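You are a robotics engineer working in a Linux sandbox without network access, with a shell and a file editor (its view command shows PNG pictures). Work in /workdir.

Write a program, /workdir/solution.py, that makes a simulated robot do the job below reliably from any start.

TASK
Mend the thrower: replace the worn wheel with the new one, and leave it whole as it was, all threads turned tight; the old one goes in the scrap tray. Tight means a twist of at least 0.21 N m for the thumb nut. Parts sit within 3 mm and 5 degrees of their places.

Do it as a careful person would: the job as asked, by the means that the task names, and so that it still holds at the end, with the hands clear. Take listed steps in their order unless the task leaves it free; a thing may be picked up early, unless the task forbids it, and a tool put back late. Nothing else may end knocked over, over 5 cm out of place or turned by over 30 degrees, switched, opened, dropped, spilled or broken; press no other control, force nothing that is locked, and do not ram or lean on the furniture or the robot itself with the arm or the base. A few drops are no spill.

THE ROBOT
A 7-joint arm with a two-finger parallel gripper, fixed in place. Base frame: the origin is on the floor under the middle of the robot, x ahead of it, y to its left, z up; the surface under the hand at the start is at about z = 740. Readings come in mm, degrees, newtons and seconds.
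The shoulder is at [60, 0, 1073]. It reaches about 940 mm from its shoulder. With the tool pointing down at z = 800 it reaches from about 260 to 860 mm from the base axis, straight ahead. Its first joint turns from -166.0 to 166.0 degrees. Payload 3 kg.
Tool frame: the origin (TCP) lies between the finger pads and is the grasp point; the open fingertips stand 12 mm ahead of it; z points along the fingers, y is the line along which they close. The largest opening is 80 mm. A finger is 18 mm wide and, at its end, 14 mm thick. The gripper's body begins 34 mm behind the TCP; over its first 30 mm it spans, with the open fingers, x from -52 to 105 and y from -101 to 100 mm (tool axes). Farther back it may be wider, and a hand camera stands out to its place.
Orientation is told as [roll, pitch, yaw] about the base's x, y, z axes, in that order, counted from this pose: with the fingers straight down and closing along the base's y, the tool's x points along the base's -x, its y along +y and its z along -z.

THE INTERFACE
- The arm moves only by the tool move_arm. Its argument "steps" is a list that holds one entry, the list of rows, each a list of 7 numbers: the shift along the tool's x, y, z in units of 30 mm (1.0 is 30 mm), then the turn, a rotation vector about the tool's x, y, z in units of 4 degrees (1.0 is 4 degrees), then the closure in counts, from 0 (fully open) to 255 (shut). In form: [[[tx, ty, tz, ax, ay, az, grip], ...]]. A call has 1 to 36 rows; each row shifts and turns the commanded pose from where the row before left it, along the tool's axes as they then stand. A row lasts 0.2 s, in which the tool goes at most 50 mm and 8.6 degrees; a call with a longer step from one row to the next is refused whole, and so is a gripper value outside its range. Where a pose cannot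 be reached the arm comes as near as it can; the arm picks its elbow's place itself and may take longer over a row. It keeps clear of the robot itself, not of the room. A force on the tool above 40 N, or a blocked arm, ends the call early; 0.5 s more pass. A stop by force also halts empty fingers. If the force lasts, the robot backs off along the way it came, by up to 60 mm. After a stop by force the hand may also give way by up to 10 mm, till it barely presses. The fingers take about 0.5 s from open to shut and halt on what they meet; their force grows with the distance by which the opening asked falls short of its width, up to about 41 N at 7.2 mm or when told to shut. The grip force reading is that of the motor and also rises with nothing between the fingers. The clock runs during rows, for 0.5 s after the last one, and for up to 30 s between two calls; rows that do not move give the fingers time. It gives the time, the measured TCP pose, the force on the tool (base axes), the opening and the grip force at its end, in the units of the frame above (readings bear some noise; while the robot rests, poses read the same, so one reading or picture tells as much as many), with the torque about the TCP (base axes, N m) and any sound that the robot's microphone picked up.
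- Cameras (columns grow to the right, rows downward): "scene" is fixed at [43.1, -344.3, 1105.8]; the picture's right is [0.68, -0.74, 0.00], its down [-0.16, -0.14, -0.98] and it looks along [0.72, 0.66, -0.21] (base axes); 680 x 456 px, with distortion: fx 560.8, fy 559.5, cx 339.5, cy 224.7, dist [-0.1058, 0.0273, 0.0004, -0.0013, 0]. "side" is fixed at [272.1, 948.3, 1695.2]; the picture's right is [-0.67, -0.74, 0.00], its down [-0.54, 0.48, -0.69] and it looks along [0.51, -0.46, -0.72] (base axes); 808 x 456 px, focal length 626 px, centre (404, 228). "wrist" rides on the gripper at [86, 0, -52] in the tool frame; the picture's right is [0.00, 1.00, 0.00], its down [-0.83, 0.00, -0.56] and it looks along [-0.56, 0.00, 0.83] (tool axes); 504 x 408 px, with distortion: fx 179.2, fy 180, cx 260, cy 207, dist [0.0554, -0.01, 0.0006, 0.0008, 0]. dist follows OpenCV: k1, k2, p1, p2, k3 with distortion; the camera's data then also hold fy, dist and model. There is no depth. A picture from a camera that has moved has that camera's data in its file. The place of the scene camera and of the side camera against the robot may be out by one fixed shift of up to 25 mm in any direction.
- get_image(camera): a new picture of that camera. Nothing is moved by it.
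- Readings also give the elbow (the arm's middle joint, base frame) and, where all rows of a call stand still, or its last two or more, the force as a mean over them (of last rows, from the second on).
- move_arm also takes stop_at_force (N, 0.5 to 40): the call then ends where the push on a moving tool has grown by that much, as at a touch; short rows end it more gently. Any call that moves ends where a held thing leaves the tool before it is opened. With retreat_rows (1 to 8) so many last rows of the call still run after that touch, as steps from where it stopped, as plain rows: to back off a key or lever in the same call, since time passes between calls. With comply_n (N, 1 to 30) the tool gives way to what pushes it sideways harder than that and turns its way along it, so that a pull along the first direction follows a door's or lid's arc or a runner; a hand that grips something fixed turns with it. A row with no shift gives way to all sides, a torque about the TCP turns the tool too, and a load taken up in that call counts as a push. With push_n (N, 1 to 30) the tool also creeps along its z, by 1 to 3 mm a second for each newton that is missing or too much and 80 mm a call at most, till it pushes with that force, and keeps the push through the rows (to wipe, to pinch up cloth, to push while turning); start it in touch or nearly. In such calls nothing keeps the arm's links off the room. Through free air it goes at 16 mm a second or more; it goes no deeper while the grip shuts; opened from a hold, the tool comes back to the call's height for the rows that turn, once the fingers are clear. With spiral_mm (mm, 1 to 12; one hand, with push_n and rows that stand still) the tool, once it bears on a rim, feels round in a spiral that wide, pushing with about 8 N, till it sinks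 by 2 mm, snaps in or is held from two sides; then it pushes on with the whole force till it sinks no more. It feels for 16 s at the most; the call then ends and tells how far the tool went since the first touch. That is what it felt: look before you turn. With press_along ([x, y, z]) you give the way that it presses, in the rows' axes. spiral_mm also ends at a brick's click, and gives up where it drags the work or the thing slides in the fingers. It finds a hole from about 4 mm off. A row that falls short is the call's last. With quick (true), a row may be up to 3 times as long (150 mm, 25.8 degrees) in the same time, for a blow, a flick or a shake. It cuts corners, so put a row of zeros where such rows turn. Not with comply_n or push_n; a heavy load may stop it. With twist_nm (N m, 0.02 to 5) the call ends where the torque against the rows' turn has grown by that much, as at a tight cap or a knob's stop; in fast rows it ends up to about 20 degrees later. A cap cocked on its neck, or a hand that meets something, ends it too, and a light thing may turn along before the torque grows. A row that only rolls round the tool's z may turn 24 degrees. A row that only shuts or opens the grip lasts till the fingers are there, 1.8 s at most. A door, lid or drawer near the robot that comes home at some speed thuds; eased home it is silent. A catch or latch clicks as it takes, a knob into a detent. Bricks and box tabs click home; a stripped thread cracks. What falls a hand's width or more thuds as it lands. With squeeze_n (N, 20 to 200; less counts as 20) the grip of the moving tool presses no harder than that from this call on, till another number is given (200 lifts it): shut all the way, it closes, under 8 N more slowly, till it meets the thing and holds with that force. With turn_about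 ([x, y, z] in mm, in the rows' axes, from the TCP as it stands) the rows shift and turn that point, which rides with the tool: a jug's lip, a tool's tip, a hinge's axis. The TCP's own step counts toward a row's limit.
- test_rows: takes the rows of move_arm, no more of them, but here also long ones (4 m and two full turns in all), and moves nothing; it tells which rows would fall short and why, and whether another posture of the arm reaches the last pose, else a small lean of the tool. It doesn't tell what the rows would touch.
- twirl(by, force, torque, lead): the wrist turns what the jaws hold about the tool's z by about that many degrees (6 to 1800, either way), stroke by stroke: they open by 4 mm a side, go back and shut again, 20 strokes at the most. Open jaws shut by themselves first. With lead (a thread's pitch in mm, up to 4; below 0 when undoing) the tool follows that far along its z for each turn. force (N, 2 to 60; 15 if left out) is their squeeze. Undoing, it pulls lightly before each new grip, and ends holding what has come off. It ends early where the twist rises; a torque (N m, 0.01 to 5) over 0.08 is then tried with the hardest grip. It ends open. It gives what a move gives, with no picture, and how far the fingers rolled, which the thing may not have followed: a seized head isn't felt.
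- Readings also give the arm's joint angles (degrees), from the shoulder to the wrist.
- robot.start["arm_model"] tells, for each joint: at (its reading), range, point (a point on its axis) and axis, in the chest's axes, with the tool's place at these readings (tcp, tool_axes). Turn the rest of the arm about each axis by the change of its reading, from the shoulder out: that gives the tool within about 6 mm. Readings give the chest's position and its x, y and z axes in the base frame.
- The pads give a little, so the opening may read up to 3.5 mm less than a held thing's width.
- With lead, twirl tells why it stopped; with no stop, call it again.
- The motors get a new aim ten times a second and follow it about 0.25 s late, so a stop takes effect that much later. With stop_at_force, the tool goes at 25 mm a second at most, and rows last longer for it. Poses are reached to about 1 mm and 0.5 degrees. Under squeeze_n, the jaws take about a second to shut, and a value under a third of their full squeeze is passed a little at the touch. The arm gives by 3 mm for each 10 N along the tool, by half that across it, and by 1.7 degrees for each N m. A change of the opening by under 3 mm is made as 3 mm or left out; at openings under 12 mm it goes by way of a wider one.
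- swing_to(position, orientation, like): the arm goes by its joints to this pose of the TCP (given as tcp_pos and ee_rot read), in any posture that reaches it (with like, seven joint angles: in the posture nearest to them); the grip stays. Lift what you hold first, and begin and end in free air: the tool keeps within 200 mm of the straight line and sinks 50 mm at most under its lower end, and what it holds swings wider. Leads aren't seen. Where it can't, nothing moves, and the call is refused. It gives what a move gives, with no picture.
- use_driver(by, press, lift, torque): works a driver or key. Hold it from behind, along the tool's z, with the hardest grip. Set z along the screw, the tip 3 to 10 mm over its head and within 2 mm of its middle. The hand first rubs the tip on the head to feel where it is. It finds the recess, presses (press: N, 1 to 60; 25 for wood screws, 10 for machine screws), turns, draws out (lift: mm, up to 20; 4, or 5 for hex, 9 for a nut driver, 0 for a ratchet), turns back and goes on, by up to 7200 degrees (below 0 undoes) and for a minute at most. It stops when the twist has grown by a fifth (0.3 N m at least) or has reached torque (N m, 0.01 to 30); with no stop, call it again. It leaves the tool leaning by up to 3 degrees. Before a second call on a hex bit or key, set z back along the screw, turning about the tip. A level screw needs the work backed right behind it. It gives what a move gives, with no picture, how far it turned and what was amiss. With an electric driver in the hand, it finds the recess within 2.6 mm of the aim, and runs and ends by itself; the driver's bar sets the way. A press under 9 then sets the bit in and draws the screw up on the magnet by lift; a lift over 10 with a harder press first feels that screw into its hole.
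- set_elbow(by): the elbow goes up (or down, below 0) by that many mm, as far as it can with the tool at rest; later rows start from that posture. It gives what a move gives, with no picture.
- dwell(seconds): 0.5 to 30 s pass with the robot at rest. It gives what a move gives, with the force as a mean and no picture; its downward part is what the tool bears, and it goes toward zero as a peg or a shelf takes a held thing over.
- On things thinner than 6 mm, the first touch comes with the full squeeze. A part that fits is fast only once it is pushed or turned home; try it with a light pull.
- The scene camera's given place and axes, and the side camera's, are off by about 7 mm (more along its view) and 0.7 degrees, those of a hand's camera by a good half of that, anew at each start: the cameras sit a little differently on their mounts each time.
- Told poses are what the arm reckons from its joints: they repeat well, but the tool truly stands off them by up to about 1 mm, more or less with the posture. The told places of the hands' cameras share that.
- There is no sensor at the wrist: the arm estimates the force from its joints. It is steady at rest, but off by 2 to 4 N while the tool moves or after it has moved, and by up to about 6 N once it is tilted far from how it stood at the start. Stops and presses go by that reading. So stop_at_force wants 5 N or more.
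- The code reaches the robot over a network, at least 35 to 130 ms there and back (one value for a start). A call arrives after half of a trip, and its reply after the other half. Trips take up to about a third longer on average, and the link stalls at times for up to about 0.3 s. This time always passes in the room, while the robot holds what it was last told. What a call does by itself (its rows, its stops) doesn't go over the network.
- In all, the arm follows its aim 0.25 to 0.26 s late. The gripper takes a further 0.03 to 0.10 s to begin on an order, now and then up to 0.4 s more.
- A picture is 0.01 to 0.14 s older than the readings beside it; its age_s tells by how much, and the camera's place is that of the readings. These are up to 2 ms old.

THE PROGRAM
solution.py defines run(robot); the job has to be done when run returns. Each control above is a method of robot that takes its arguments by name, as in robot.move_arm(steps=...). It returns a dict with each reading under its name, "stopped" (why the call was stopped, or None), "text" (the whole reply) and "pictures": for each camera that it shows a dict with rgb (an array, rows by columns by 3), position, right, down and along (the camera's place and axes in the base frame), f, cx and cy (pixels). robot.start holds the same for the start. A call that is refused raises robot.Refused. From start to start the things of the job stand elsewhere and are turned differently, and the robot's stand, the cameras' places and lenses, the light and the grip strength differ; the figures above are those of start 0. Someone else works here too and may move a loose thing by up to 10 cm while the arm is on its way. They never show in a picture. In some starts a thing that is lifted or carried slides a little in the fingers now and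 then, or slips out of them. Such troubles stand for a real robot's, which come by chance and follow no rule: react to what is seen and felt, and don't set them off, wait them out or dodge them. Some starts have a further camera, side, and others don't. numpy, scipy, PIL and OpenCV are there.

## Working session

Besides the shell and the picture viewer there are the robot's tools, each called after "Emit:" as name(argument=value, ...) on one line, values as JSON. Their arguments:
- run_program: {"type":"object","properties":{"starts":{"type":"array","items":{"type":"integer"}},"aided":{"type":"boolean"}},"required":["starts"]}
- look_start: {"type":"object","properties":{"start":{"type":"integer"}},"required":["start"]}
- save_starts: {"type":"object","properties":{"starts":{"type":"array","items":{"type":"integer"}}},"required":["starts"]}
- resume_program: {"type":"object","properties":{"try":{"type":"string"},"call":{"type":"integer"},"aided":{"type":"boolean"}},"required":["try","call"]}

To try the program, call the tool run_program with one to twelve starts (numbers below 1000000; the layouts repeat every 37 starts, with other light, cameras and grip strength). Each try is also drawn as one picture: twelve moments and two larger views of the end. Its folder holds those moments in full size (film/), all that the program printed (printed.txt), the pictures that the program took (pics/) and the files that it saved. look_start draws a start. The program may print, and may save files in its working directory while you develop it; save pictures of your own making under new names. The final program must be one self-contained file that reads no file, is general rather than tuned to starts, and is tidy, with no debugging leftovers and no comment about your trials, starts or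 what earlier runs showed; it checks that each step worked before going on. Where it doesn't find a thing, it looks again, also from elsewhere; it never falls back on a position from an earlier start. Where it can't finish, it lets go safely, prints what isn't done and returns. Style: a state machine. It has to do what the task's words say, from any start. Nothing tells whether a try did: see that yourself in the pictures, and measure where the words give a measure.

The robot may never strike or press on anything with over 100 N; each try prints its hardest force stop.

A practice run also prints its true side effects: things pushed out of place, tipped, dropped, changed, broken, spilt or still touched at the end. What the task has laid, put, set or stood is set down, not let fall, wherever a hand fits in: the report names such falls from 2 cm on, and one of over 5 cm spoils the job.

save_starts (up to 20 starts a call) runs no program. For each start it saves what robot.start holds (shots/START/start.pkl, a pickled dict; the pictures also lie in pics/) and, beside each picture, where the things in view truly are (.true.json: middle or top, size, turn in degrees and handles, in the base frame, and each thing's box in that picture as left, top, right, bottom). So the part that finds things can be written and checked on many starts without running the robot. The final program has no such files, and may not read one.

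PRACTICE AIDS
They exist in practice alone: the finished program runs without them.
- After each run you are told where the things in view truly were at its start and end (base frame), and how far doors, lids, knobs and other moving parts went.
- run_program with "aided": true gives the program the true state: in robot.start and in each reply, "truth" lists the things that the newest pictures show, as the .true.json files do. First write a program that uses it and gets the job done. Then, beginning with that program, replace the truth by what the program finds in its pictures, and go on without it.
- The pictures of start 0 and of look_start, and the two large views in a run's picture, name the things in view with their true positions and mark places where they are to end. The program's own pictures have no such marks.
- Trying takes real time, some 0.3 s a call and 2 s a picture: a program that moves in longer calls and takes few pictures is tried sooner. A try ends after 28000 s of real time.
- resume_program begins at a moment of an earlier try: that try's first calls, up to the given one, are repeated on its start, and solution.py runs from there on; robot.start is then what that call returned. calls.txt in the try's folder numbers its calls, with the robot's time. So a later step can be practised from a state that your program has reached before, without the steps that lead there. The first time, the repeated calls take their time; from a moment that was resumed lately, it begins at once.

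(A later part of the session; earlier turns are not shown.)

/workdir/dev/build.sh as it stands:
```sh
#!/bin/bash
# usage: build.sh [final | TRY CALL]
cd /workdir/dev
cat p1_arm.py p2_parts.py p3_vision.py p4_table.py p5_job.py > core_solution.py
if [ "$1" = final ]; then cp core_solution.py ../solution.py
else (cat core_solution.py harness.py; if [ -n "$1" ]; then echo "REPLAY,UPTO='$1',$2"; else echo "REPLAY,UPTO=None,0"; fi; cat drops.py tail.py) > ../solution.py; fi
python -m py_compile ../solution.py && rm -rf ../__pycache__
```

```bash
cd /workdir/dev; cat harness.py; echo ------; cat tail.py; echo -----; cat dbg.py; cat lg.sh; cat sm.py; cat pick.py; cat t17.py; cat collect.py; ./build.sh final; ls ../runs | tail -30
```

```text
# ======================= dev harness =======================
import pickle as _pk, time as _time, os as _os, builtins as _bi, traceback as _tb
class Rec:
    def __init__(s,robot,replay=None,upto=0,out='.'):
        s._r=robot; s.Refused=robot.Refused; s.n=0; s.upto=upto
        s.old=load_rec(replay) if replay else None
        s.start=s.old[0][2] if replay else robot.start
        s.f=open(out+'/rec.pkl','wb'); _pk.dump(('start',{},s.start),s.f); s.log=open(out+'/log.txt','w'); s.last=s.start; s.seen={}
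    def __getattr__(s,name):
        def call(**k):
            s.n+=1
            if s.n<=s.upto:
                nm,kk,o=s.old[s.n]
                assert nm==name,(s.n,nm,name)
                if name=='move_arm' and (np.shape(kk['steps'])!=np.shape(k['steps']) or np.abs(np.array(kk['steps'])-k['steps']).max()>0.03): print('REPLAY DIFFERS',s.n)
            else: o=getattr(s._r,name)(**k)
            _pk.dump((name,k,o),s.f); s.f.flush(); s.last=o
            who='/'.join(f.name for f in _tb.extract_stack()[:-1] if f.name not in('run','follow','<module>','call') and 'solution' in f.filename)[-48:]
            if 'tcp_pos' in o:
                print(s.n,who,o['clock'],len(k.get('steps',[[]])[0]),'p',*o['tcp_pos'],'r',*o['ee_rot'],'F',*o['wrist_force'],'Mz',o['moment'][2],'op',o['opening'],o['grasp_force'],*[f'{a[:4]}={b}' for a,b in k.items() if a not in('steps','press_along')],(o['stopped'] or '').split(';')[0][:150].replace('the force on the tool changed by as much as was asked','TOUCH'),o.get('heard',''),file=s.log)
                if o['stopped'] and 'asked' not in o['stopped'] and 'sank' not in o['stopped'] and 'force on the tool changed' not in o['stopped']: _bi.print('  STOP',s.n,who,o['stopped'][:130])
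            else:
                ch=[]
                for t in o.get('truth',[]):
                    key=(t['name'],tuple(t.get('centre') or t.get('top')),t['yaw'],t.get('tilt'))
                    if key not in s.seen: s.seen[key]=1; ch.append('%s %s y%g t%s'%(key[0],list(key[1]),key[2],key[3]))
                print(s.n,who,'PIC','; '.join(ch),file=s.log)
            s.log.flush()
            return o
        return call
def load_rec(p):
    out=[]
    with open(p if p.endswith('pkl') else f'/workdir/runs/{p}/rec.pkl','rb') as f:
        while True:
            try: out.append(_pk.load(f))
            except EOFError: return out
def truth(o,name): return [t for t in o.get('truth',[]) if t['name']==name]
------
class Dropper:
    """dev only: lets held things go at random points of their way"""
    def __init__(s,robot,start):
        s._r=robot; s.Refused=robot.Refused; s.start=robot.start; s.job=None
        s.rng=np.random.default_rng(start+SEED); s.plan=list(DROPS.get(start,[])); s.cur=None; s.count={}
    def __getattr__(s,n): return getattr(s._r,n)
    def move_arm(s,steps,**k):
        j=s.job; held=j.table and next((t for t in j.table.things if t.where is Where.HELD),None)
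        name='hood' if j.hood_held else held.part.name.split()[-1 if 'wheel' not in held.part.name else 0] if held else None
        if name is None or j.arm.gap!=0: s.cur=None
        elif s.cur is None:
            s.count[name]=s.count.get(name,0)+1; s.cur=name
            s.left=next((p[2] for p in s.plan if p[0]==name and p[1]==s.count[name]),1e9)
        if s.cur and 'push_n' not in k:
            rows=steps[0]
            for i,row in enumerate(rows):
                s.left-=30*np.linalg.norm(row[:3])
                if s.left<0 and row[6]>254:
                    s.left=1e9; g=float(np.clip(255*(1-(j.arm.opening+7)/80),0,255))
                    part=rows[:i]+[r[:6]+[g] for r in rows[i:i+2]]+[[0]*6+[g]]*2
                    o=s._r.move_arm(steps=[part],**k); o=dict(s._r.move_arm(steps=[[[0]*6+[255]]]))
                    o['stopped']='stopped: the held thing left the tool; the commanded pose is now the measured one'
                    print('INJECTED DROP',name,o['tcp_pos']); return o
        return s._r.move_arm(steps=steps,**k)
def run(robot):
    global print
    import re as _re
    m=_re.search(r'start(\d+)',_os.getcwd()); robot=Dropper(robot,int(m.group(1)) if m else -1)
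    r=Rec(robot,REPLAY,UPTO)
    def print(*a,**k):
        if 'file' in k: return _bi.print(*a,**k)
        _bi.print('>>',*a,file=r.log)
        if not str(a[0]).startswith('Next'): _bi.print(r.n,*a)
    j=robot.job=Job(r); print('cwd',_os.getcwd())
    try: j.run()
    finally: print('thrower',j.table and (j.table.thrower.place.round(2),round(j.table.thrower.yaw,2)),'mount',j.mount.round(2),'clock',j.arm.pos.round(),r.n)
if TORTURE:
    class Job(Job):
        def scrap_wheel(s):
            rng=s.robot._r.rng; T=s.table.thrower
            for i in range(TORTURE):
                thing=[s.cap,s.nuts[0],s.spacer,s.cap,s.nuts[1],s.new_wheel,s.cap,s.nuts[0],s.spacer][(i+int(T.place[0]+T.place[1])//25)%9]
                print(f'== cycle {i} {thing.part.name}')
                if thing.where is Where.HELD or thing.where is Where.LOST: continue
                try:
                    s.pick_up(thing); a=s.arm; p0=a.aim.copy(); goal=p0+rng.uniform(0,1.05)*(T.place-p0)+rng.normal(0,25,3)
                    a.travel(at_height(goal,s.cruise),attitude(a.bearing(goal)+rng.uniform(-40,120),rng.choice([0,rng.uniform(0,30)])),s.cruise)
                    v=turn_z(rng.uniform(0,360))@(rng.uniform(0,20),0,0); g=a.opening+8
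                    a.run([(a.aim+v*k,a.aim_axes,0 if k<2 else g) for k in (1,2,3,4)]); a.set_gap(0)
                except Trouble as e: print('before the drop:',e)
                n0=s.robot.n
                for k in range(3):
                    try:
                        s.recover(); s.put_aside(thing); break
                    except Trouble as e: print('trouble:',e)
                tr=[t for t in s.robot.get_image(camera='wrist').get('truth',[]) if t['name'].split()[-1]==thing.part.name.split()[-1] and apart(t['centre'],thing.pose.place)<15]
                print('== result',thing.where.name,s.robot.n-n0,'calls',[(t['centre'],t['tilt']) for t in tr])
                if thing.where is not Where.PARKED: s.table.things.remove(thing); thing.where=Where.LOST
            return State.DONE
-----
# replays a run's own program offline; hooks may stop it or collect data
import sys,os,numpy as np,cv2,pickle
from ext import load_rec,sheet
np.set_printoptions(suppress=True,linewidth=200,precision=2)
class Stop(BaseException): pass
class Refused(Exception): pass
class Fake:
    Refused=Refused
    def __init__(s,run,upto):
        s.R=load_rec(run); s.start=s.R[0][2]; s.n=0; s.upto=upto; s.truth={}
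    def __getattr__(s,name):
        def call(**k):
            if s.n>=s.upto or s.n+1>=len(s.R): raise Stop()
            s.n+=1; nm,kk,o=s.R[s.n]; assert nm==name,(s.n,nm,name)
            if 'truth' in o and name=='get_image': s.seen=o['truth']
            return o
        return call
def source(run):
    for p in (f'/workdir/runs/{run}/solution.py',f'/workdir/dev/snap/{run[:3]}.py'):
        if os.path.exists(p): return open(p).read().split('# ======================= dev harness')[0]
def replay(run,upto=10**6,hook=None,src=None):
    G={'__name__':'builtins','print':lambda *a,**k:None}; exec(src or source(run),G)
    f=Fake(run,upto); j=G['Job'](f)
    if hook: hook(G,j,f)
    frames={}
    try: j.run()
    except Stop:
        tb=sys.exc_info()[2]
        while tb: frames[tb.tb_frame.f_code.co_name]=dict(tb.tb_frame.f_locals); tb=tb.tb_next
    return G,j,frames
#!/bin/bash
# lg.sh RUN from to [width]
awk -v a=$2 -v b=$3 '{ if ($1+0==$1) n=$1; if (n>=a && n<=b) print }' /workdir/runs/$1/log.txt | cut -c1-${4:-230}
# compact summary of torture runs
import sys,re,glob,itertools
for d in sorted(glob.glob(f'../runs/{sys.argv[1]}_*')):
    L=open(d+'/printed.txt').read().splitlines(); log=open(d+'/log.txt').read().splitlines()
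    m=re.findall(r'-?\d+\.?\d*',L[-1].split('thrower')[-1]); print(d.split('/')[-1],'T',m[:2])
    cyc=[]
    for l in L:
        if '== cycle' in l: cyc.append([l])
        elif cyc: cyc[-1].append(l)
    for c in cyc:
        if not any('result' in l for l in c): continue
        n0=int(c[0].split()[0]); name=c[0].split()[-1]; res=[l for l in c if 'result' in l][0]; n1=int(res.split()[0])
        ev=[]
        for l in c[1:]:
            if 'tilted by' in l: ev.append(l.split()[-2])
            elif 'Another' in l: ev.append('blocked' if 'way' in l else 'miss')
            elif 'trouble:' in l: ev.append('['+' '.join(l.split()[-4:])+']')
        ev=[k+(f'x{n}' if (n:=len(list(g)))>1 else '') for k,g in itertools.groupby(ev)]
        land=''
        for l in log:
            if l[0].isdigit() and n0+8<int(l.split()[0])<=n1 and ' PIC' in l and 'locate' in l:
                f=[x for x in l.split('PIC ')[1].split('; ') if name+' [' in x]
                if f: land=f[0].split(name)[1].replace('.0',''); break
        print(f'  {n0}-{n1} {name}{land} {res.split()[3]}',' '.join(ev)[:110])
import sys
from ext import *
# pick.py cols scale RUN:call,call ...
ims=[]
for a in sys.argv[3:]:
    run,cs=a.split(':'); P={i:p for i,c,p,o,l in pics(run)}
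    for c in cs.split(','): ims.append((run[4:]+' '+c,P[int(c)]['rgb'][:,:,::-1].copy()))
sheet(ims,cols=int(sys.argv[1]),scale=float(sys.argv[2]))
from dv import *
import pickle
exec(open('pv.py').read())
PARTS={p.name:p for p in (NUT,CAP,SPACER,NEW_WHEEL,WORN_WHEEL)}; TN={'thumb nut':'thumb nut','shaft cap':'shaft cap','spacer':'brass spacer','new wheel':'new wheel','worn wheel':'worn wheel'}
ims=[]
for a in sys.argv[1:]:
    run,calls=a.split(':'); E=pickle.load(open(f'data/{run}.pkl','rb'))
    wood=wood_hue(pickle.load(open(f'../runs/{run}/rec.pkl','rb'))[2]['pictures']['wrist'])
    if not calls: print(run,[(e['call'],e['part'],e['found']) for e in E]); continue
    for e in E:
        if calls!='all' and str(e['call']) not in calls.split(','): continue
        part=PARTS[e['part']]; views=[View(p,wood,m,Pose(t,ax),op) for p,m,t,ax,op,tr in e['views']]
        sol=e.get('screens') or [s[s[:,2]>e['place'][2]+3] for s in e['solids'] if s[:,2].max()>e['place'][2]+3]
        patches=[Patch(v,part,e['place'],sol) for v in views]; t=time.time()
        fits=fit_stance(patches,e['place']); f=fit_anyhow(patches,e['place']); t=time.time()-t
        tr=[t for v in e['views'] for t in v[5] if t['name']==TN[e['part']] and apart(t['centre'],e['place'])<30]
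        best={}
        for x in fits: best.setdefault(round(x.pose.tilt),f'{x.match:.2f}/{x.shading:.2f}')
        print(run,e['call'],e['part'],tr and (tr[0]['centre'],tr[0]['tilt']),f'best {f.match:.2f}/{f.shading:.2f}',round(f.pose.tilt),f.pose.at(part.height/2*UP).round(),best,round(t,1))
        for v,pa in zip(views,patches): ims+=[(str(e['call']),x) for x in show_patch(v,part,e['place'],pa,f.pose)]
if ims: sheet(ims,cols=6 if len(ims)<30 else 12,scale=1 if len(ims)<30 else 0.8)
# saves the inputs of every examine of some runs to data/
from dbg import *
os.makedirs('data',exist_ok=True)
for run in sys.argv[1:]:
    out=[]
    def hook(G,j,f):
        ex=G['Job'].examine; lk=G['Job'].look; views=[]
        def look(s):
            v=lk(s); views.append((f.R[f.n][2]['pictures']['wrist'],s.mount.copy(),v.tool.place,v.tool.axes,s.arm.opening,f.R[f.n][2].get('truth',[]))); return v
        def examine(s,thing,place):
            views.clear(); solids=[x.astype(np.float32) for x in s.table.solids(thing)]; n=f.n
            r=ex(s,thing,place)
            out.append(dict(run=run,call=n,part=thing.part.name,place=place,views=list(views),solids=solids,found=r,pose=(thing.pose.place,thing.pose.axes),z=s.table.z)); return r
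        G['Job'].look=look; G['Job'].examine=examine
    replay(run,hook=hook)
    keep=[];seen=[]
    for e in out:
        if not any(e['part']==p and np.linalg.norm(e['place']-q)<4 for p,q in seen[-3:]): keep.append(e)
        seen.append((e['part'],e['place']))
    pickle.dump(keep,open(f'data/{run}.pkl','wb')); print(run,len(out),len(keep))
020_start11
020_start12
020_start19
020_start36
020_start5
020_start7
020_start8
020_start9
021_start0
021_start1
021_start10
021_start19
021_start25
021_start27
021_start29
021_start36
021_start4
021_start6
022_start25
023_start25
024_start0
024_start11
024_start12
024_start2
024_start20
024_start3
024_start5
024_start7
024_start8
024_start9
```

Emit:
run_program(starts=[100,101,102,103,104,105])

```text
start 100: the program ran to its end; ended at 821 s after 350 calls; force stops 0; side effects: none; picture: runs/025_start100/film.png
truly, at the start (base frame, mm): new wheel middle [651.0, 83.0, 754.0], turned -130.0 degrees; blue hood middle [625.0, 300.0, 831.0], turned -90.0 degrees; thumb nut middle [681.0, 372.0, 867.0], turned -90.0 degrees; thumb nut middle [681.0, 228.0, 867.0], turned -90.0 degrees; thrower scrap top [715.0, -120.0, 744.0], turned -90.0 degrees
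truly, at the end (base frame, mm): drive wheel middle [600.0, 357.0, 809.0], turned -90.0 degrees; brass spacer middle [600.0, 357.0, 827.0], turned -90.0 degrees; new wheel middle [651.0, 83.0, 754.0], turned -130.0 degrees; brass spacer middle [374.0, 330.0, 744.0], turned -91.0 degrees; blue hood middle [516.0, 625.0, 788.0], turned 1.0 degrees; shaft cap middle [600.0, 357.0, 839.0], turned -90.0 degrees; shaft cap middle [415.0, 211.0, 747.0], turned -90.0 degrees; thumb nut middle [456.0, 390.0, 752.0], turned -122.0 degrees; thumb nut middle [456.0, 290.0, 752.0], turned -110.0 degrees; worn wheel middle [476.0, 130.0, 754.0], turned -48.0 degrees; thrower scrap top [715.0, -120.0, 744.0], turned -90.0 degrees; scrap tray middle [715.0, -120.0, 755.0], turned -90.0 degrees
Next: find the thrower, the new wheel and the scrap tray.
The new wheel is upright on the table, with room round it, tilted by 0 degrees.
Next: undo the thumb nuts.
Next: lift the hood off.
Next: have the thumb nuts at hand.
Next: tell which wheel is worn.
Next: pull the shaft cap off.
Next: take the spacer off.
Next: put the worn wheel in the scrap tray.
That did not work: the hand cannot get into the scrap tray.
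Next: put the worn wheel in the scrap tray.
The worn wheel is upright on the table, with room round it, tilted by 0 degrees.
That did not work: the hand cannot get into the scrap tray.
Next: put the worn wheel in the scrap tray.
The worn wheel is upright on the table, with room round it, tilted by 0 degrees.
That did not work: the hand cannot get into the scrap tray.
Next: put the worn wheel in the scrap tray.
The worn wheel is upright on the table, with room round it, tilted by 0 degrees.
That did not work: the hand cannot get into the scrap tray.
Next: put the worn wheel in the scrap tray.
The worn wheel is upright on the table, with room round it, tilted by 0 degrees.
Another look is needed: something is in the hand's way.
The worn wheel is found somewhere else, tilted by 0 degrees.
That did not work: the hand cannot get into the scrap tray.
Next: put the worn wheel in the scrap tray.
The worn wheel is upright on the table, with room round it, tilted by 0 degrees.
That did not work: the hand cannot get into the scrap tray.
Next: put the worn wheel in the scrap tray.
The worn wheel is upright on the table, with room round it, tilted by 0 degrees.
That did not work: the hand cannot get into the scrap tray.
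Next: put the worn wheel in the scrap tray.
The worn wheel is upright on the table, with room round it, tilted by 0 degrees.
That did not work: the hand cannot get into the scrap tray.
Not done: put the worn wheel in the scrap tray; fit the new wheel; put the spacer back; press the shaft cap on; put the hood back; turn the thumb nuts tight; check the finished work.

start 101: the program ran to its end; ended at 1067 s after 390 calls; force stops 0; side effects: none; picture: runs/025_start101/film.png
truly, at the start (base frame, mm): drive wheel middle [700.0, 407.0, 809.0], turned -90.0 degrees; new wheel middle [608.0, 226.0, 754.0], turned -91.0 degrees; blue hood middle [725.0, 350.0, 831.0], turned -90.0 degrees; thumb nut middle [781.0, 422.0, 867.0], turned -90.0 degrees; thumb nut middle [781.0, 278.0, 867.0], turned -90.0 degrees; thrower scrap top [690.0, 79.0, 744.0], turned -49.0 degrees; scrap tray middle [690.0, 79.0, 755.0], turned -49.0 degrees
truly, at the end (base frame, mm): new wheel middle [700.0, 293.0, 809.0], turned 152.0 degrees; blue hood middle [726.0, 350.0, 831.0], turned -90.0 degrees; thumb nut middle [781.0, 422.0, 867.0], turned -18.0 degrees; thumb nut middle [781.0, 278.0, 867.0], turned 74.0 degrees; worn wheel middle [690.0, 79.0, 758.0], turned -80.0 degrees; thrower scrap top [691.0, 79.0, 744.0], turned -49.0 degrees; scrap tray middle [691.0, 79.0, 755.0], turned -49.0 degrees
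Next: find the thrower, the new wheel and the scrap tray.
The new wheel is found somewhere else, tilted by 0 degrees.
Next: undo the thumb nuts.
Next: lift the hood off.
Next: have the thumb nuts at hand.
Next: tell which wheel is worn.
Next: pull the shaft cap off.
Next: take the spacer off.
Next: put the worn wheel in the scrap tray.
Next: fit the new wheel.
That did not work: the new wheel has slid in the fingers.
Next: fit the new wheel.
The new wheel is upright on the table, with room round it, tilted by 0 degrees.
Another look is needed: the hand does not hold the new wheel.
The new wheel is found somewhere else, tilted by 0 degrees.
Next: put the spacer back.
Next: press the shaft cap on.
Next: put the hood back.
Next: turn the thumb nuts tight.
A thumb nut is tight at 0.50 N m.
A thumb nut is tight at 0.37 N m.
Next: check the finished work.
The thrower is mended.

start 102: the program ran to its end; ended at 1030 s after 372 calls; force stops 0; side effects: none; picture: runs/025_start102/film.png
truly, at the start (base frame, mm): drive wheel middle [650.0, 507.0, 809.0], turned -90.0 degrees; new wheel middle [506.0, 210.0, 754.0], turned 38.0 degrees; brass spacer middle [650.0, 393.0, 827.0], turned -90.0 degrees; blue hood middle [675.0, 450.0, 831.0], turned -90.0 degrees; thumb nut middle [731.0, 522.0, 867.0], turned -90.0 degrees; thumb nut middle [731.0, 378.0, 867.0], turned -90.0 degrees; worn wheel middle [650.0, 393.0, 809.0], turned -90.0 degrees; thrower scrap top [651.0, 143.0, 744.0], turned -88.0 degrees
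truly, at the end (base frame, mm): 
Next: find the thrower, the new wheel and the scrap tray.
The new wheel is upright on the table, with room round it, tilted by 0 degrees.
Next: undo the thumb nuts.
Next: lift the hood off.
Next: have the thumb nuts at hand.
Next: tell which wheel is worn.
Next: pull the shaft cap off.
Next: take the spacer off.
Next: put the worn wheel in the scrap tray.
Next: fit the new wheel.
Next: put the spacer back.
That did not work: the arm was stopped in row 5: the held thing left the tool.
Next: put the spacer back.
The spacer is found somewhere else, tilted by 0 degrees.
Next: press the shaft cap on.
Next: put the hood back.
Next: turn the thumb nuts tight.
A thumb nut is tight at 0.51 N m.
A thumb nut is tight at 0.42 N m.
Next: check the finished work.
The thrower is mended.

start 103: the program ran to its end; ended at 773 s after 309 calls; force stops 0; side effects: none; picture: runs/025_start103/film.png
truly, at the start (base frame, mm): drive wheel middle [419.0, 571.0, 809.0], turned -45.0 degrees; new wheel middle [692.0, 271.0, 754.0], turned -137.0 degrees; blue hood middle [477.0, 548.0, 831.0], turned -45.0 degrees; thumb nut middle [466.0, 639.0, 867.0], turned -45.0 degrees; thumb nut middle [568.0, 537.0, 867.0], turned -45.0 degrees; worn wheel middle [500.0, 490.0, 809.0], turned -45.0 degrees; thrower scrap top [682.0, 466.0, 744.0], turned 122.0 degrees
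truly, at the end (base frame, mm): new wheel middle [500.0, 490.0, 809.0], turned -104.0 degrees; blue hood middle [478.0, 549.0, 831.0], turned -45.0 degrees; thumb nut middle [466.0, 639.0, 867.0], turned 146.0 degrees; thumb nut middle [568.0, 537.0, 867.0], turned 115.0 degrees; worn wheel middle [681.0, 466.0, 758.0], turned -60.0 degrees; thrower scrap top [682.0, 466.0, 744.0], turned 122.0 degrees; scrap tray middle [682.0, 466.0, 755.0], turned 122.0 degrees
Next: find the thrower, the new wheel and the scrap tray.
The new wheel is upright on the table, with room round it, tilted by 0 degrees.
Next: undo the thumb nuts.
Next: lift the hood off.
Next: have the thumb nuts at hand.
Next: tell which wheel is worn.
Next: pull the shaft cap off.
Next: take the spacer off.
Next: put the worn wheel in the scrap tray.
Next: fit the new wheel.
Next: put the spacer back.
Next: press the shaft cap on.
Next: put the hood back.
Next: turn the thumb nuts tight.
A thumb nut is tight at 0.41 N m.
A thumb nut is tight at 0.45 N m.
Next: check the finished work.
The thrower is mended.

start 104: the program ran to its end; ended at 996 s after 350 calls; force stops 0; side effects: none; picture: runs/025_start104/film.png
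truly, at the start (base frame, mm): new wheel middle [399.0, 314.0, 754.0], turned 108.0 degrees; blue hood middle [625.0, 450.0, 831.0], turned -90.0 degrees; thumb nut middle [681.0, 522.0, 867.0], turned -90.0 degrees; thumb nut middle [681.0, 378.0, 867.0], turned -90.0 degrees; worn wheel middle [600.0, 393.0, 809.0], turned -90.0 degrees; thrower scrap top [537.0, 179.0, 744.0], turned 22.0 degrees; scrap tray middle [537.0, 179.0, 755.0], turned 22.0 degrees
truly, at the end (base frame, mm): new wheel middle [600.0, 393.0, 809.0], turned 87.0 degrees; blue hood middle [625.0, 450.0, 831.0], turned -90.0 degrees; thumb nut middle [681.0, 522.0, 867.0], turned 15.0 degrees; thumb nut middle [681.0, 378.0, 867.0], turned 65.0 degrees; worn wheel middle [538.0, 178.0, 758.0], turned -10.0 degrees; thrower scrap top [537.0, 179.0, 744.0], turned 22.0 degrees; scrap tray middle [537.0, 179.0, 755.0], turned 22.0 degrees
Next: find the thrower, the new wheel and the scrap tray.
The new wheel is upright on the table, with room round it, tilted by 0 degrees.
Next: undo the thumb nuts.
Next: lift the hood off.
Next: have the thumb nuts at hand.
Next: tell which wheel is worn.
Next: pull the shaft cap off.
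Next: take the spacer off.
Next: put the worn wheel in the scrap tray.
Next: fit the new wheel.
Next: put the spacer back.
The spacer is upright on the table, with room round it, tilted by 0 degrees.
Next: press the shaft cap on.
Next: put the hood back.
Next: turn the thumb nuts tight.
A thumb nut is tight at 0.60 N m.
A thumb nut is tight at 0.44 N m.
Next: check the finished work.
The thrower is mended.

start 105: the program ran to its end; ended at 1238 s after 443 calls; force stops 1, the hardest at 40 N; side effects: none; picture: runs/025_start105/film.png
truly, at the start (base frame, mm): drive wheel middle [700.0, 407.0, 809.0], turned -90.0 degrees; new wheel middle [572.0, 111.0, 754.0], turned 29.0 degrees; blue hood middle [725.0, 350.0, 831.0], turned -90.0 degrees; thumb nut middle [781.0, 422.0, 867.0], turned -90.0 degrees; thumb nut middle [781.0, 278.0, 867.0], turned -90.0 degrees; thrower scrap top [741.0, 28.0, 744.0], turned 37.0 degrees
truly, at the end (base frame, mm): new wheel middle [700.0, 292.0, 809.0], turned 31.0 degrees; blue hood middle [726.0, 350.0, 831.0], turned -90.0 degrees; thumb nut middle [781.0, 422.0, 867.0], turned -83.0 degrees; thumb nut middle [781.0, 278.0, 867.0], turned 66.0 degrees; worn wheel middle [741.0, 28.0, 758.0], turned -110.0 degrees; thrower scrap top [741.0, 28.0, 744.0], turned 37.0 degrees; scrap tray middle [741.0, 28.0, 755.0], turned 37.0 degrees; ball thrower leaflet middle [1035.0, 672.0, 873.0], turned -80.0 degrees
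Next: find the thrower, the new wheel and the scrap tray.
The new wheel is upright on the table, with room round it, tilted by 0 degrees.
Next: undo the thumb nuts.
That did not work: the arm was stopped in row 15: the held thing left the tool.
Next: undo the thumb nuts.
The thumb nut is found somewhere else, tilted by 180 degrees.
That did not work: the arm was stopped in row 10: the held thing left the tool.
Next: undo the thumb nuts.
The thumb nut is found somewhere else, tilted by 180 degrees.
The thumb nut is found somewhere else, tilted by 65 degrees.
The thumb nut is upright on the table, with room round it, tilted by 0 degrees.
Next: lift the hood off.
Next: have the thumb nuts at hand.
Next: tell which wheel is worn.
Next: pull the shaft cap off.
Next: take the spacer off.
Next: put the worn wheel in the scrap tray.
Next: fit the new wheel.
Next: put the spacer back.
Next: press the shaft cap on.
Another look is needed: the arm was stopped in row 1: the force on the tool passed its limit at 40 N (the readings are from after the stop).
The shaft cap is upright on the table, with room round it, tilted by 0 degrees.
Next: put the hood back.
Next: turn the thumb nuts tight.
A thumb nut is tight at 0.66 N m.
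A thumb nut is tight at 0.55 N m.
Next: check the finished work.
The thrower is mended.
```

View /workdir/runs/025_start100/film.png

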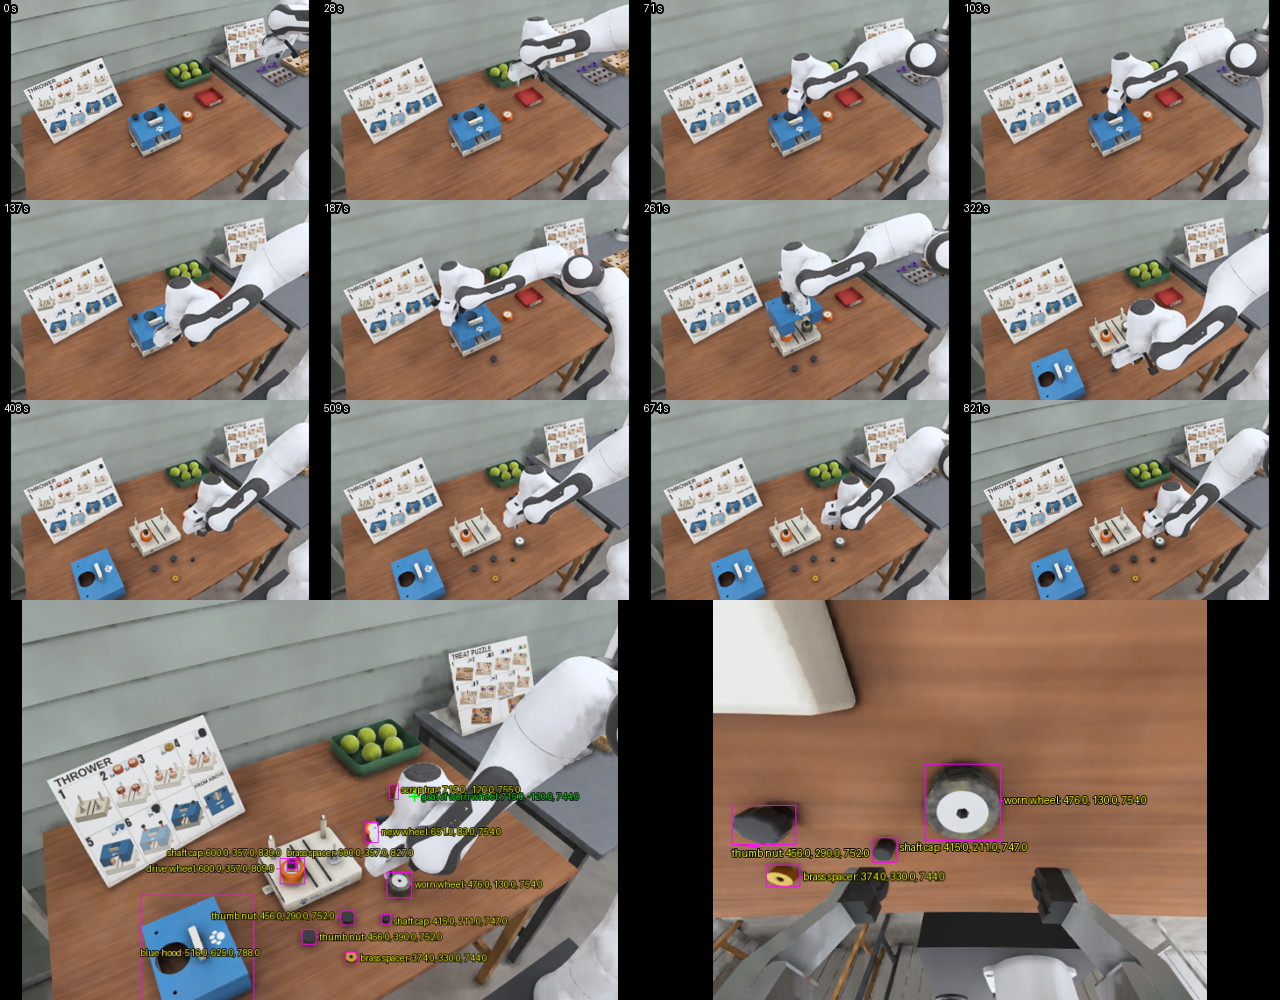

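```bash
cd /workdir/runs/025_start105; ls; ls pics | head -5; ls pics | wc -l; grep -n "passed its limit" calls.txt | head; head -5 calls.txt | cut -c1-300
```

```text
calls.txt
film
film.png
pics
printed.txt
solution.py
000_scene.json
000_scene.png
000_side.json
000_side.png
000_wrist.json
136
1 4.8 s move_arm
2 4.9 s get_image
3 8.2 s move_arm
4 8.3 s get_image
5 11.8 s move_arm
```

```bash
cd /workdir/dev; python sm.py 024 | cut -c1-170
```

```text
024_start0 T ['725.8', '399.07']
  155-194 spacer [658, 439, 786] y31 t0 PARKED 0
  194-452 cap [551, 946, 750] y-91 t90 LOST [nowhere to be seen]x3
  452-511 nut [621, 409, 753] y-80 t65 PARKED 90 blocked 65
  511-576 spacer [713, 400, 786] y46 t180 LOST 0x2 [get at the spacer] 0 [get at the spacer] 0 [get at the spacer]
  576-645 nut [642, 155, 753] y-89 t65 PARKED 90 miss 65 0
  645-695 wheel [764, 182, 768] y-19 t90 PARKED 90 0
  695-782 nut [528, 417, 753] y99 t65 PARKED 180 65 0
024_start11 T ['624.73', '350.44']
  125-194 cap [350, 268, 750] y-71 t90 PARKED 90 0
  194-235 nut [665, 351, 795] y-72 t65 LOST 65 [at the thumb nut] 65 [at the thumb nut] 65 [at the thumb nut]
  235-275 wheel PARKED 0
  275-372 cap [450, 316, 747] y-178 t0 PARKED 0
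  372-413 nut [336, 398, 752] y-105 t180 LOST 65 [at the thumb nut] 65 [at the thumb nut] 65 [at the thumb nut]
  413-437 spacer [493, 342, 744] y110 t0 PARKED 0
  437-812 cap LOST [nowhere to be seen]x3
  812-851 spacer [515, 330, 744] y-51 t180 PARKED 0
024_start12 T ['625.04', '399.97']
  125-214 wheel [952, 1954, 30] y85 t90 LOST [nowhere to be seen]x3
  214-268 cap [548, 337, 789] y-98 t0 PARKED 0x2
  268-351 nut [624, 393, 797] y-93 t164 PARKED 180 blocked 180 65
  351-393 spacer [470, 248, 744] y96 t0 PARKED 0
  393-428 cap [323, 283, 747] y-24 t0 PARKED 0
  428-478 nut [551, 395, 797] y-88 t94 PARKED 90 0
  478-528 spacer [443, 411, 752] y156 t90 PARKED 90 0
  528-577 cap [643, 406, 789] y138 t0 LOST 0 [at the shaft cap] 0 [at the shaft cap] 0 [at the shaft cap]
  577-639 nut [371, 515, 753] y-102 t65 LOST 65 [at the thumb nut] 65 [at the thumb nut] 65 [at the thumb nut]
024_start2 T ['625.49', '399.45']
  125-201 nut [456, 501, 753] y-160 t65 PARKED 180 65 0
  201-240 wheel [631, 260, 758] y36 t171 PARKED 9
  240-906 cap LOST 180 90x2 180x2 90x2 180 [will not stand upright] 180 90x3 180x2 90x2 [will not stand upright] 180x2 90x6 [will
  906-982 nut PARKED 180 65 0
  982-1006 spacer PARKED 0
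  1006-1048 nut PARKED 0
  1048-1091 spacer PARKED 0
024_start20 T ['625.21', '399.65']
  125-185 nut [552, 497, 794] y-53 t0 PARKED 0
  185-209 wheel [677, 130, 754] y-65 t180 PARKED 0
  209-291 cap [355, 313, 747] y-170 t180 PARKED 180 90 0
  291-367 nut [452, 380, 752] y-141 t180 PARKED 180 65 0
  367-436 spacer [610, 399, 786] y-105 t0 LOST [nowhere to be seen] 0 [get at the spacer] 0 [get at the spacer]
  436-1075 cap [326, 282, 750] y-67 t90 LOST 90x8 [will not stand upright] 90x8 [will not stand upright] 90x8 [will not stand upright]
  1075-1266 nut [360, -30, 17] y110 t95 LOST [nowhere to be seen]x3
024_start3 T ['624.79', '500.22']
  162-223 cap [374, 400, 750] y-66 t90 PARKED 90 [thing left the tool] 0
  223-294 nut [435, 748, 752] y-110 t180 PARKED 180 65 [thing left the tool] 0
  294-389 spacer [69, 444, 6] y86 t180 LOST [nowhere to be seen]x3
  389-465 cap [499, 409, 747] y43 t180 PARKED 180 90 0
  465-541 nut [521, 562, 752] y-172 t180 PARKED 180 65 0
  541-579 wheel [728, 371, 754] y30 t0 PARKED 0
  579-678 cap [280, 447, 747] y164 t180 PARKED 180 [thing left the tool] 90x2 0
  678-938 nut [250, 937, 17] y-59 t95 LOST [nowhere to be seen]x3
024_start5 T ['625.04', '399.55']
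  123-164 nut [664, 401, 794] y-2 t180 LOST 180 [at the thumb nut] 180 [at the thumb nut] 180 [at the thumb nut]
  164-214 wheel LOST 90 [at the new wheel] 90 [at the new wheel] 90 [at the new wheel]
  214-342 cap PARKED 180 90 180 90 0
  342-432 nut PARKED 0 180 65 0
  432-471 spacer PARKED 0
  471-495 cap PARKED 0
  495-848 nut LOST 180x8 [not be picked up] 180x8 [not be picked up] 180x8 [not be picked up]
  848-893 spacer PARKED 0 [thing left the tool] 0
  893-969 cap PARKED 180 90 0
024_start7 T ['676.09', '399.12']
  143-340 nut [-1, 254, 17] y-96 t95 LOST [nowhere to be seen]x3
  340-364 spacer [528, 381, 744] y-18 t0 PARKED 0
  364-388 cap [635, 599, 747] y37 t0 PARKED 0
  388-428 spacer PARKED 0
  428-500 cap [847, 659, 747] y74 t0 LOST 0 [at the shaft cap] 0 [at the shaft cap] 0 [at the shaft cap]
  500-568 nut [462, 333, 753] y-4 t65 PARKED 180 65
  568-608 wheel [638, 220, 754] y-85 t180 PARKED 0
024_start8 T ['625.59', '499.75']
  149-173 cap [427, 697, 747] y39 t0 PARKED 0
  173-307 nut [469, 389, 753] y-165 t65 PARKED 90 miss 90 blocked 65 90 0
  307-347 spacer [512, 523, 744] y8 t0 PARKED 0
  347-592 cap [532, 462, 749] y-71 t91 LOST 90 blocked 90 blocked 90 blocked 105 [at the shaft cap] 90 blocked 90 blocked 90 blocked 90 blocked 90 blocked
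  592-658 nut [383, 481, 752] y160 t180 PARKED 180 65
  658-682 wheel [555, 300, 754] y-47 t0 PARKED 0
  682-784 nut [509, 376, 752] y-87 t180 PARKED 180x2 65 0
  784-808 spacer [498, 483, 744] y85 t0 PARKED 0
024_start9 T ['674.47', '400.65']
  146-232 nut [671, 354, 835] y-14 t0 PARKED 27 1 78 64
  232-255 spacer [540, 397, 744] y-171 t180 PARKED 0
  255-295 cap [625, 404, 789] y144 t0 PARKED 0
  295-382 nut [556, 420, 752] y-137 t180 PARKED 180 [thing left the tool] 180 65
  382-420 spacer [545, 383, 744] y91 t0 PARKED 0x2
  420-470 cap [479, 342, 750] y-94 t90 PARKED 90 0
  470-619 nut [537, 433, 755] y-137 t95 PARKED 90x3 [thing left the tool] 180 65 0
  619-659 wheel PARKED 0
  659-1027 cap LOST 180 blocked 180x7 [not be picked up] 180 blocked 180x7 [not be picked up] 180 blocked 180x7 [not be picked up]
```

```bash
cd /workdir/dev; ./lg.sh 024_start20 455 520 210
```

```text
455 e/locate/examine/look_from/travel/approach/creep 1023.5 17 p 300.8 298.6 820.4 r 0.1 -0.1 -33.1 F -0.1 -0.8 0.4 Mz -0.04 op 79.8 0.1 stop=12.0  
456 ap_wheel/put_aside/locate/examine/look_from/look PIC 
457 side/locate/examine/look_from/travel/cross/glide 1030.5 31 p 355.1 280.6 901.7 r 0.0 -0.1 177.0 F 0.2 0.3 -0.7 Mz -0.07 op 79.8 0.1  
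458 e/locate/examine/look_from/travel/approach/creep 1034.5 17 p 355.0 280.2 820.4 r 0.1 -0.1 176.9 F 1.0 -0.4 -0.4 Mz 0.01 op 79.8 0.0 stop=12.0  
459 ap_wheel/put_aside/locate/examine/look_from/look PIC 
>> The shaft cap is found somewhere else, tilted by 90 degrees.
460 scrap_wheel/put_aside/pick_up/travel/cross/glide 1038.7 13 p 325.9 282.1 902.8 r -0.1 21.0 120.1 F 1.5 -1.0 -1.1 Mz -0.05 op 32.2 0.0  
461 ap_wheel/put_aside/pick_up/travel/approach/creep 1042.7 17 p 325.9 282.3 821.9 r -0.1 21.0 120.2 F -1.2 0.1 -0.7 Mz 0.0 op 32.2 0.0 stop=12.0  
462 scrap_wheel/put_aside/pick_up/sees/look PIC 
463 crap_wheel/put_aside/pick_up/take/approach/creep 1043.7 1 p 324.6 282.4 822.3 r -0.1 21.0 120.2 F -0.6 -1.1 -1.0 Mz 0.04 op 32.2 0.0 stop=12.0  
464 crap_wheel/put_aside/pick_up/take/approach/creep 1047.1 14 p 324.4 283.3 757.6 r -0.1 21.0 120.2 F 0.7 -1.4 0.2 Mz -0.03 op 32.2 0.0 stop=12.0  
465 scrap_wheel/put_aside/pick_up/take/set_gap 1048.1 1 p 324.4 283.3 757.5 r -0.1 21.0 120.2 F 0.7 -1.5 0.2 Mz -0.02 op 13.4 38.0 sque=200  
466 crap_wheel/put_aside/pick_up/lift/approach/creep 1049.5 4 p 324.6 283.1 772.1 r -0.1 21.0 120.2 F 0.7 -1.1 -1.1 Mz -0.11 op 13.4 38.1 stop=20  
467 scrap_wheel/put_aside/park/travel/cross/glide 1054.6 22 p 474.1 411.1 902.8 r 0.2 0.1 0.3 F -1.0 -0.5 -0.4 Mz -0.06 op 13.4 38.1  
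468 scrap_wheel/put_aside/park/travel/approach/creep 1058.2 15 p 474.1 411.1 832.5 r 0.2 0.1 0.3 F -0.4 1.0 0.3 Mz 0.09 op 13.4 37.7 stop=12.0  
469 scrap_wheel/put_aside/park/look PIC shaft cap [474.0, 412.0, 823.0] y0 t90
470 scrap_wheel/put_aside/park/set_down/creep 1061.2 11 p 474.1 410.5 777.9 r 0.2 0.1 0.3 F 1.0 0.9 0.2 Mz 0.14 op 13.4 37.9 stop=12.0  
471 p_wheel/put_aside/park/set_down/touch_down/creep 1064.0 12 p 473.8 410.6 758.2 r 0.1 0.1 0.3 F 0.8 -1.2 0.4 Mz -0.02 op 13.4 38.4 stop=7.0 stopped in row 11: TOUCH 
472 scrap_wheel/put_aside/park/set_down/set_gap 1065.0 1 p 473.8 410.6 758.3 r 0.2 0.1 0.3 F 0.4 -0.7 -1.7 Mz 0.0 op 26.4 0.1 sque=200  
473 scrap_wheel/put_aside/park/set_down/rise 1066.2 3 p 474.0 410.3 782.7 r 0.2 0.1 0.3 F 1.5 1.1 -2.5 Mz -0.09 op 26.4 0.1  
474 scrap_wheel/put_aside/park/set_down 1067.2 2 p 473.9 410.4 823.2 r 0.1 0.1 -0.2 F 0.3 -0.1 -2.9 Mz -0.05 op 32.5 0.1  
475 search/look_down_on/look_from/travel/cross/glide 1070.1 11 p 495.2 431.7 960.9 r 0.0 0.0 44.8 F 0.0 0.1 -1.5 Mz -0.02 op 80.0 0.1  
476 _aside/locate/search/look_down_on/look_from/look PIC shaft cap [473.0, 411.0, 750.0] y1 t90
477 side/locate/examine/look_from/travel/cross/glide 1072.5 4 p 521.3 461.2 901.6 r 0.0 0.0 44.7 F 1.2 -0.3 -1.9 Mz 0.04 op 80.0 0.1  
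478 e/locate/examine/look_from/travel/approach/creep 1074.7 8 p 521.6 460.7 864.5 r 0.0 0.0 44.7 F 1.3 0.5 -1.7 Mz 0.0 op 80.0 0.1 stop=12.0  
479 ap_wheel/put_aside/locate/examine/look_from/look PIC 
480 side/locate/examine/look_from/travel/cross/glide 1078.3 14 p 447.5 429.2 902.5 r 0.1 -0.1 -35.1 F 0.5 1.5 -0.5 Mz -0.12 op 80.0 0.0  
481 e/locate/examine/look_from/travel/approach/creep 1082.3 17 p 447.2 429.3 820.3 r 0.1 -0.1 -35.0 F 0.5 -0.5 -1.0 Mz 0.02 op 80.0 0.1 stop=12.0  
482 ap_wheel/put_aside/locate/examine/look_from/look PIC 
483 side/locate/examine/look_from/travel/cross/glide 1089.3 31 p 501.6 409.2 902.6 r 0.2 0.1 175.3 F 1.5 0.0 -1.2 Mz -0.08 op 80.0 0.1  
484 e/locate/examine/look_from/travel/approach/creep 1092.7 14 p 501.5 409.4 835.5 r 0.1 0.1 175.1 F 0.1 1.6 -0.3 Mz 0.05 op 80.0 0.1 stop=12.0  
485 ap_wheel/put_aside/locate/examine/look_from/look PIC 
>> The shaft cap is found somewhere else, tilted by 90 degrees.
486 scrap_wheel/put_aside/pick_up/travel/cross/glide 1099.7 27 p 472.6 410.5 902.0 r 0.0 0.3 -0.3 F 1.3 0.6 -0.3 Mz -0.04 op 31.6 0.1  
487 ap_wheel/put_aside/pick_up/travel/approach/creep 1103.7 17 p 472.0 411.3 818.4 r 0.0 0.2 -0.2 F 0.9 -0.9 -1.5 Mz -0.03 op 31.6 0.0 stop=12.0  
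488 scrap_wheel/put_aside/pick_up/sees/look PIC 
489 crap_wheel/put_aside/pick_up/take/approach/creep 1104.7 1 p 473.7 411.7 818.7 r 0.0 0.3 -0.2 F 0.7 -1.1 0.7 Mz -0.11 op 31.6 0.2 stop=12.0  
490 crap_wheel/put_aside/pick_up/take/approach/creep 1108.1 14 p 472.6 411.6 754.3 r 0.0 0.3 -0.2 F -0.5 -0.1 -1.5 Mz -0.06 op 31.6 0.1 stop=12.0  
491 scrap_wheel/put_aside/pick_up/take/set_gap 1109.1 1 p 472.7 411.6 754.5 r 0.0 0.2 -0.2 F 0.2 -0.1 -1.7 Mz -0.07 op 13.5 38.1 sque=200  
492 crap_wheel/put_aside/pick_up/lift/approach/creep 1110.5 4 p 473.2 410.9 768.9 r 0.0 0.3 -0.2 F 0.9 0.1 -1.9 Mz -0.15 op 13.5 38.0 stop=20  
493 scrap_wheel/put_aside/park/travel/cross/glide 1112.8 8 p 474.6 410.1 901.6 r 0.0 0.3 -0.2 F -0.7 -0.5 -0.9 Mz -0.02 op 13.5 37.8  
494 scrap_wheel/put_aside/park/travel/approach/creep 1116.4 15 p 475.0 410.7 827.8 r 0.0 0.3 -0.2 F 0.5 0.1 0.5 Mz 0.1 op 13.5 38.1 stop=12.0  
495 scrap_wheel/put_aside/park/look PIC shaft cap [475.0, 411.0, 823.0] y0 t90
496 scrap_wheel/put_aside/park/set_down/creep 1119.3 11 p 474.6 410.4 774.0 r 0.0 0.3 -0.2 F -0.8 0.5 -0.7 Mz 0.04 op 13.5 37.8 stop=12.0  
497 p_wheel/put_aside/park/set_down/touch_down/creep 1122.2 12 p 474.4 410.5 754.3 r 0.0 0.3 -0.2 F 0.1 -0.9 1.0 Mz -0.08 op 13.5 37.7 stop=7.0 stopped in row 11: TOUCH 
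498 scrap_wheel/put_aside/park/set_down/set_gap 1123.2 1 p 474.4 410.5 754.3 r 0.0 0.3 -0.2 F 0.4 -1.0 0.6 Mz -0.08 op 25.5 0.0 sque=200  
499 scrap_wheel/put_aside/park/set_down/rise 1124.3 3 p 474.5 410.6 779.1 r 0.0 0.2 -0.2 F 0.3 0.9 -0.7 Mz -0.05 op 25.5 0.0  
500 scrap_wheel/put_aside/park/set_down 1125.3 2 p 474.2 410.5 819.6 r 0.1 0.2 -0.2 F 0.8 0.3 -1.8 Mz -0.13 op 31.5 0.1  
501 search/look_down_on/look_from/travel/cross/glide 1128.2 11 p 496.0 431.2 962.0 r 0.1 0.0 44.7 F 0.8 1.0 -1.2 Mz -0.03 op 80.0 0.1  
502 _aside/locate/search/look_down_on/look_from/look PIC shaft cap [475.0, 411.0, 749.0] y0 t90
503 side/locate/examine/look_from/travel/cross/glide 1130.5 4 p 524.0 460.9 901.8 r 0.1 0.0 44.7 F 1.0 0.0 -0.4 Mz -0.03 op 80.0 0.1  
504 e/locate/examine/look_from/travel/approach/creep 1132.7 8 p 524.1 461.5 864.6 r 0.1 0.0 44.7 F 0.3 0.8 -0.4 Mz -0.02 op 80.0 0.0 stop=12.0  
505 ap_wheel/put_aside/locate/examine/look_from/look PIC 
506 side/locate/examine/look_from/travel/cross/glide 1136.3 14 p 450.3 429.7 902.1 r 0.1 -0.2 -35.2 F 1.4 -0.2 -1.1 Mz -0.02 op 80.0 0.1  
507 e/locate/examine/look_from/travel/approach/creep 1140.3 17 p 449.6 429.3 819.8 r 0.1 -0.2 -35.1 F -0.2 0.3 -1.7 Mz -0.01 op 80.0 0.1 stop=12.0  
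508 ap_wheel/put_aside/locate/examine/look_from/look PIC 
509 side/locate/examine/look_from/travel/cross/glide 1147.3 31 p 504.1 409.3 902.0 r -0.2 0.0 174.9 F -0.4 1.7 -1.6 Mz -0.04 op 80.0 0.0  
510 e/locate/examine/look_from/travel/approach/creep 1150.7 14 p 504.3 409.4 835.1 r -0.2 0.0 174.8 F 2.9 -0.6 -1.5 Mz 0.03 op 80.0 0.1 stop=12.0  
511 ap_wheel/put_aside/locate/examine/look_from/look PIC 
>> The shaft cap is found somewhere else, tilted by 90 degrees.
512 scrap_wheel/put_aside/pick_up/travel/cross/glide 1157.7 27 p 473.9 410.5 901.3 r 0.1 0.1 -1.4 F 1.3 -0.7 -0.6 Mz 0.05 op 32.0 0.0  
513 ap_wheel/put_aside/pick_up/travel/approach/creep 1161.7 17 p 474.4 411.0 819.9 r 0.1 0.1 -1.2 F 0.3 -0.7 0.8 Mz -0.05 op 32.0 0.1 stop=12.0  
514 scrap_wheel/put_aside/pick_up/sees/look PIC 
515 crap_wheel/put_aside/pick_up/take/approach/creep 1162.7 1 p 474.9 411.7 820.3 r 0.1 0.1 -1.3 F 0.8 0.3 -0.8 Mz -0.03 op 32.0 0.0 stop=12.0  
516 crap_wheel/put_aside/pick_up/take/approach/creep 1166.1 14 p 475.1 411.5 755.5 r 0.1 0.2 -1.3 F 1.3 -0.1 -0.2 Mz 0.05 op 32.0 0.0 stop=12.0  
517 scrap_wheel/put_aside/pick_up/take/set_gap 1167.1 1 p 475.0 411.5 755.4 r 0.1 0.2 -1.3 F 1.3 -0.1 -0.2 Mz 0.04 op 13.5 38.3 sque=200  
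518 crap_wheel/put_aside/pick_up/lift/approach/creep 1168.5 4 p 475.2 411.4 770.6 r 0.1 0.2 -1.3 F 0.0 0.5 -1.0 Mz -0.05 op 13.5 38.0 stop=20  
519 scrap_wheel/put_aside/park/travel/cross/glide 1170.8 8 p 474.6 410.2 903.5 r 0.2 0.0 -0.2 F 1.4 1.1 -1.6 Mz 0.07 op 13.5 38.5  
520 scrap_wheel/put_aside/park/travel/approach/creep 1174.4 15 p 475.0 410.3 831.1 r 0.2 0.1 -0.2 F 1.2 0.6 -1.3 Mz -0.02 op 13.5 38.0 stop=12.0  
```

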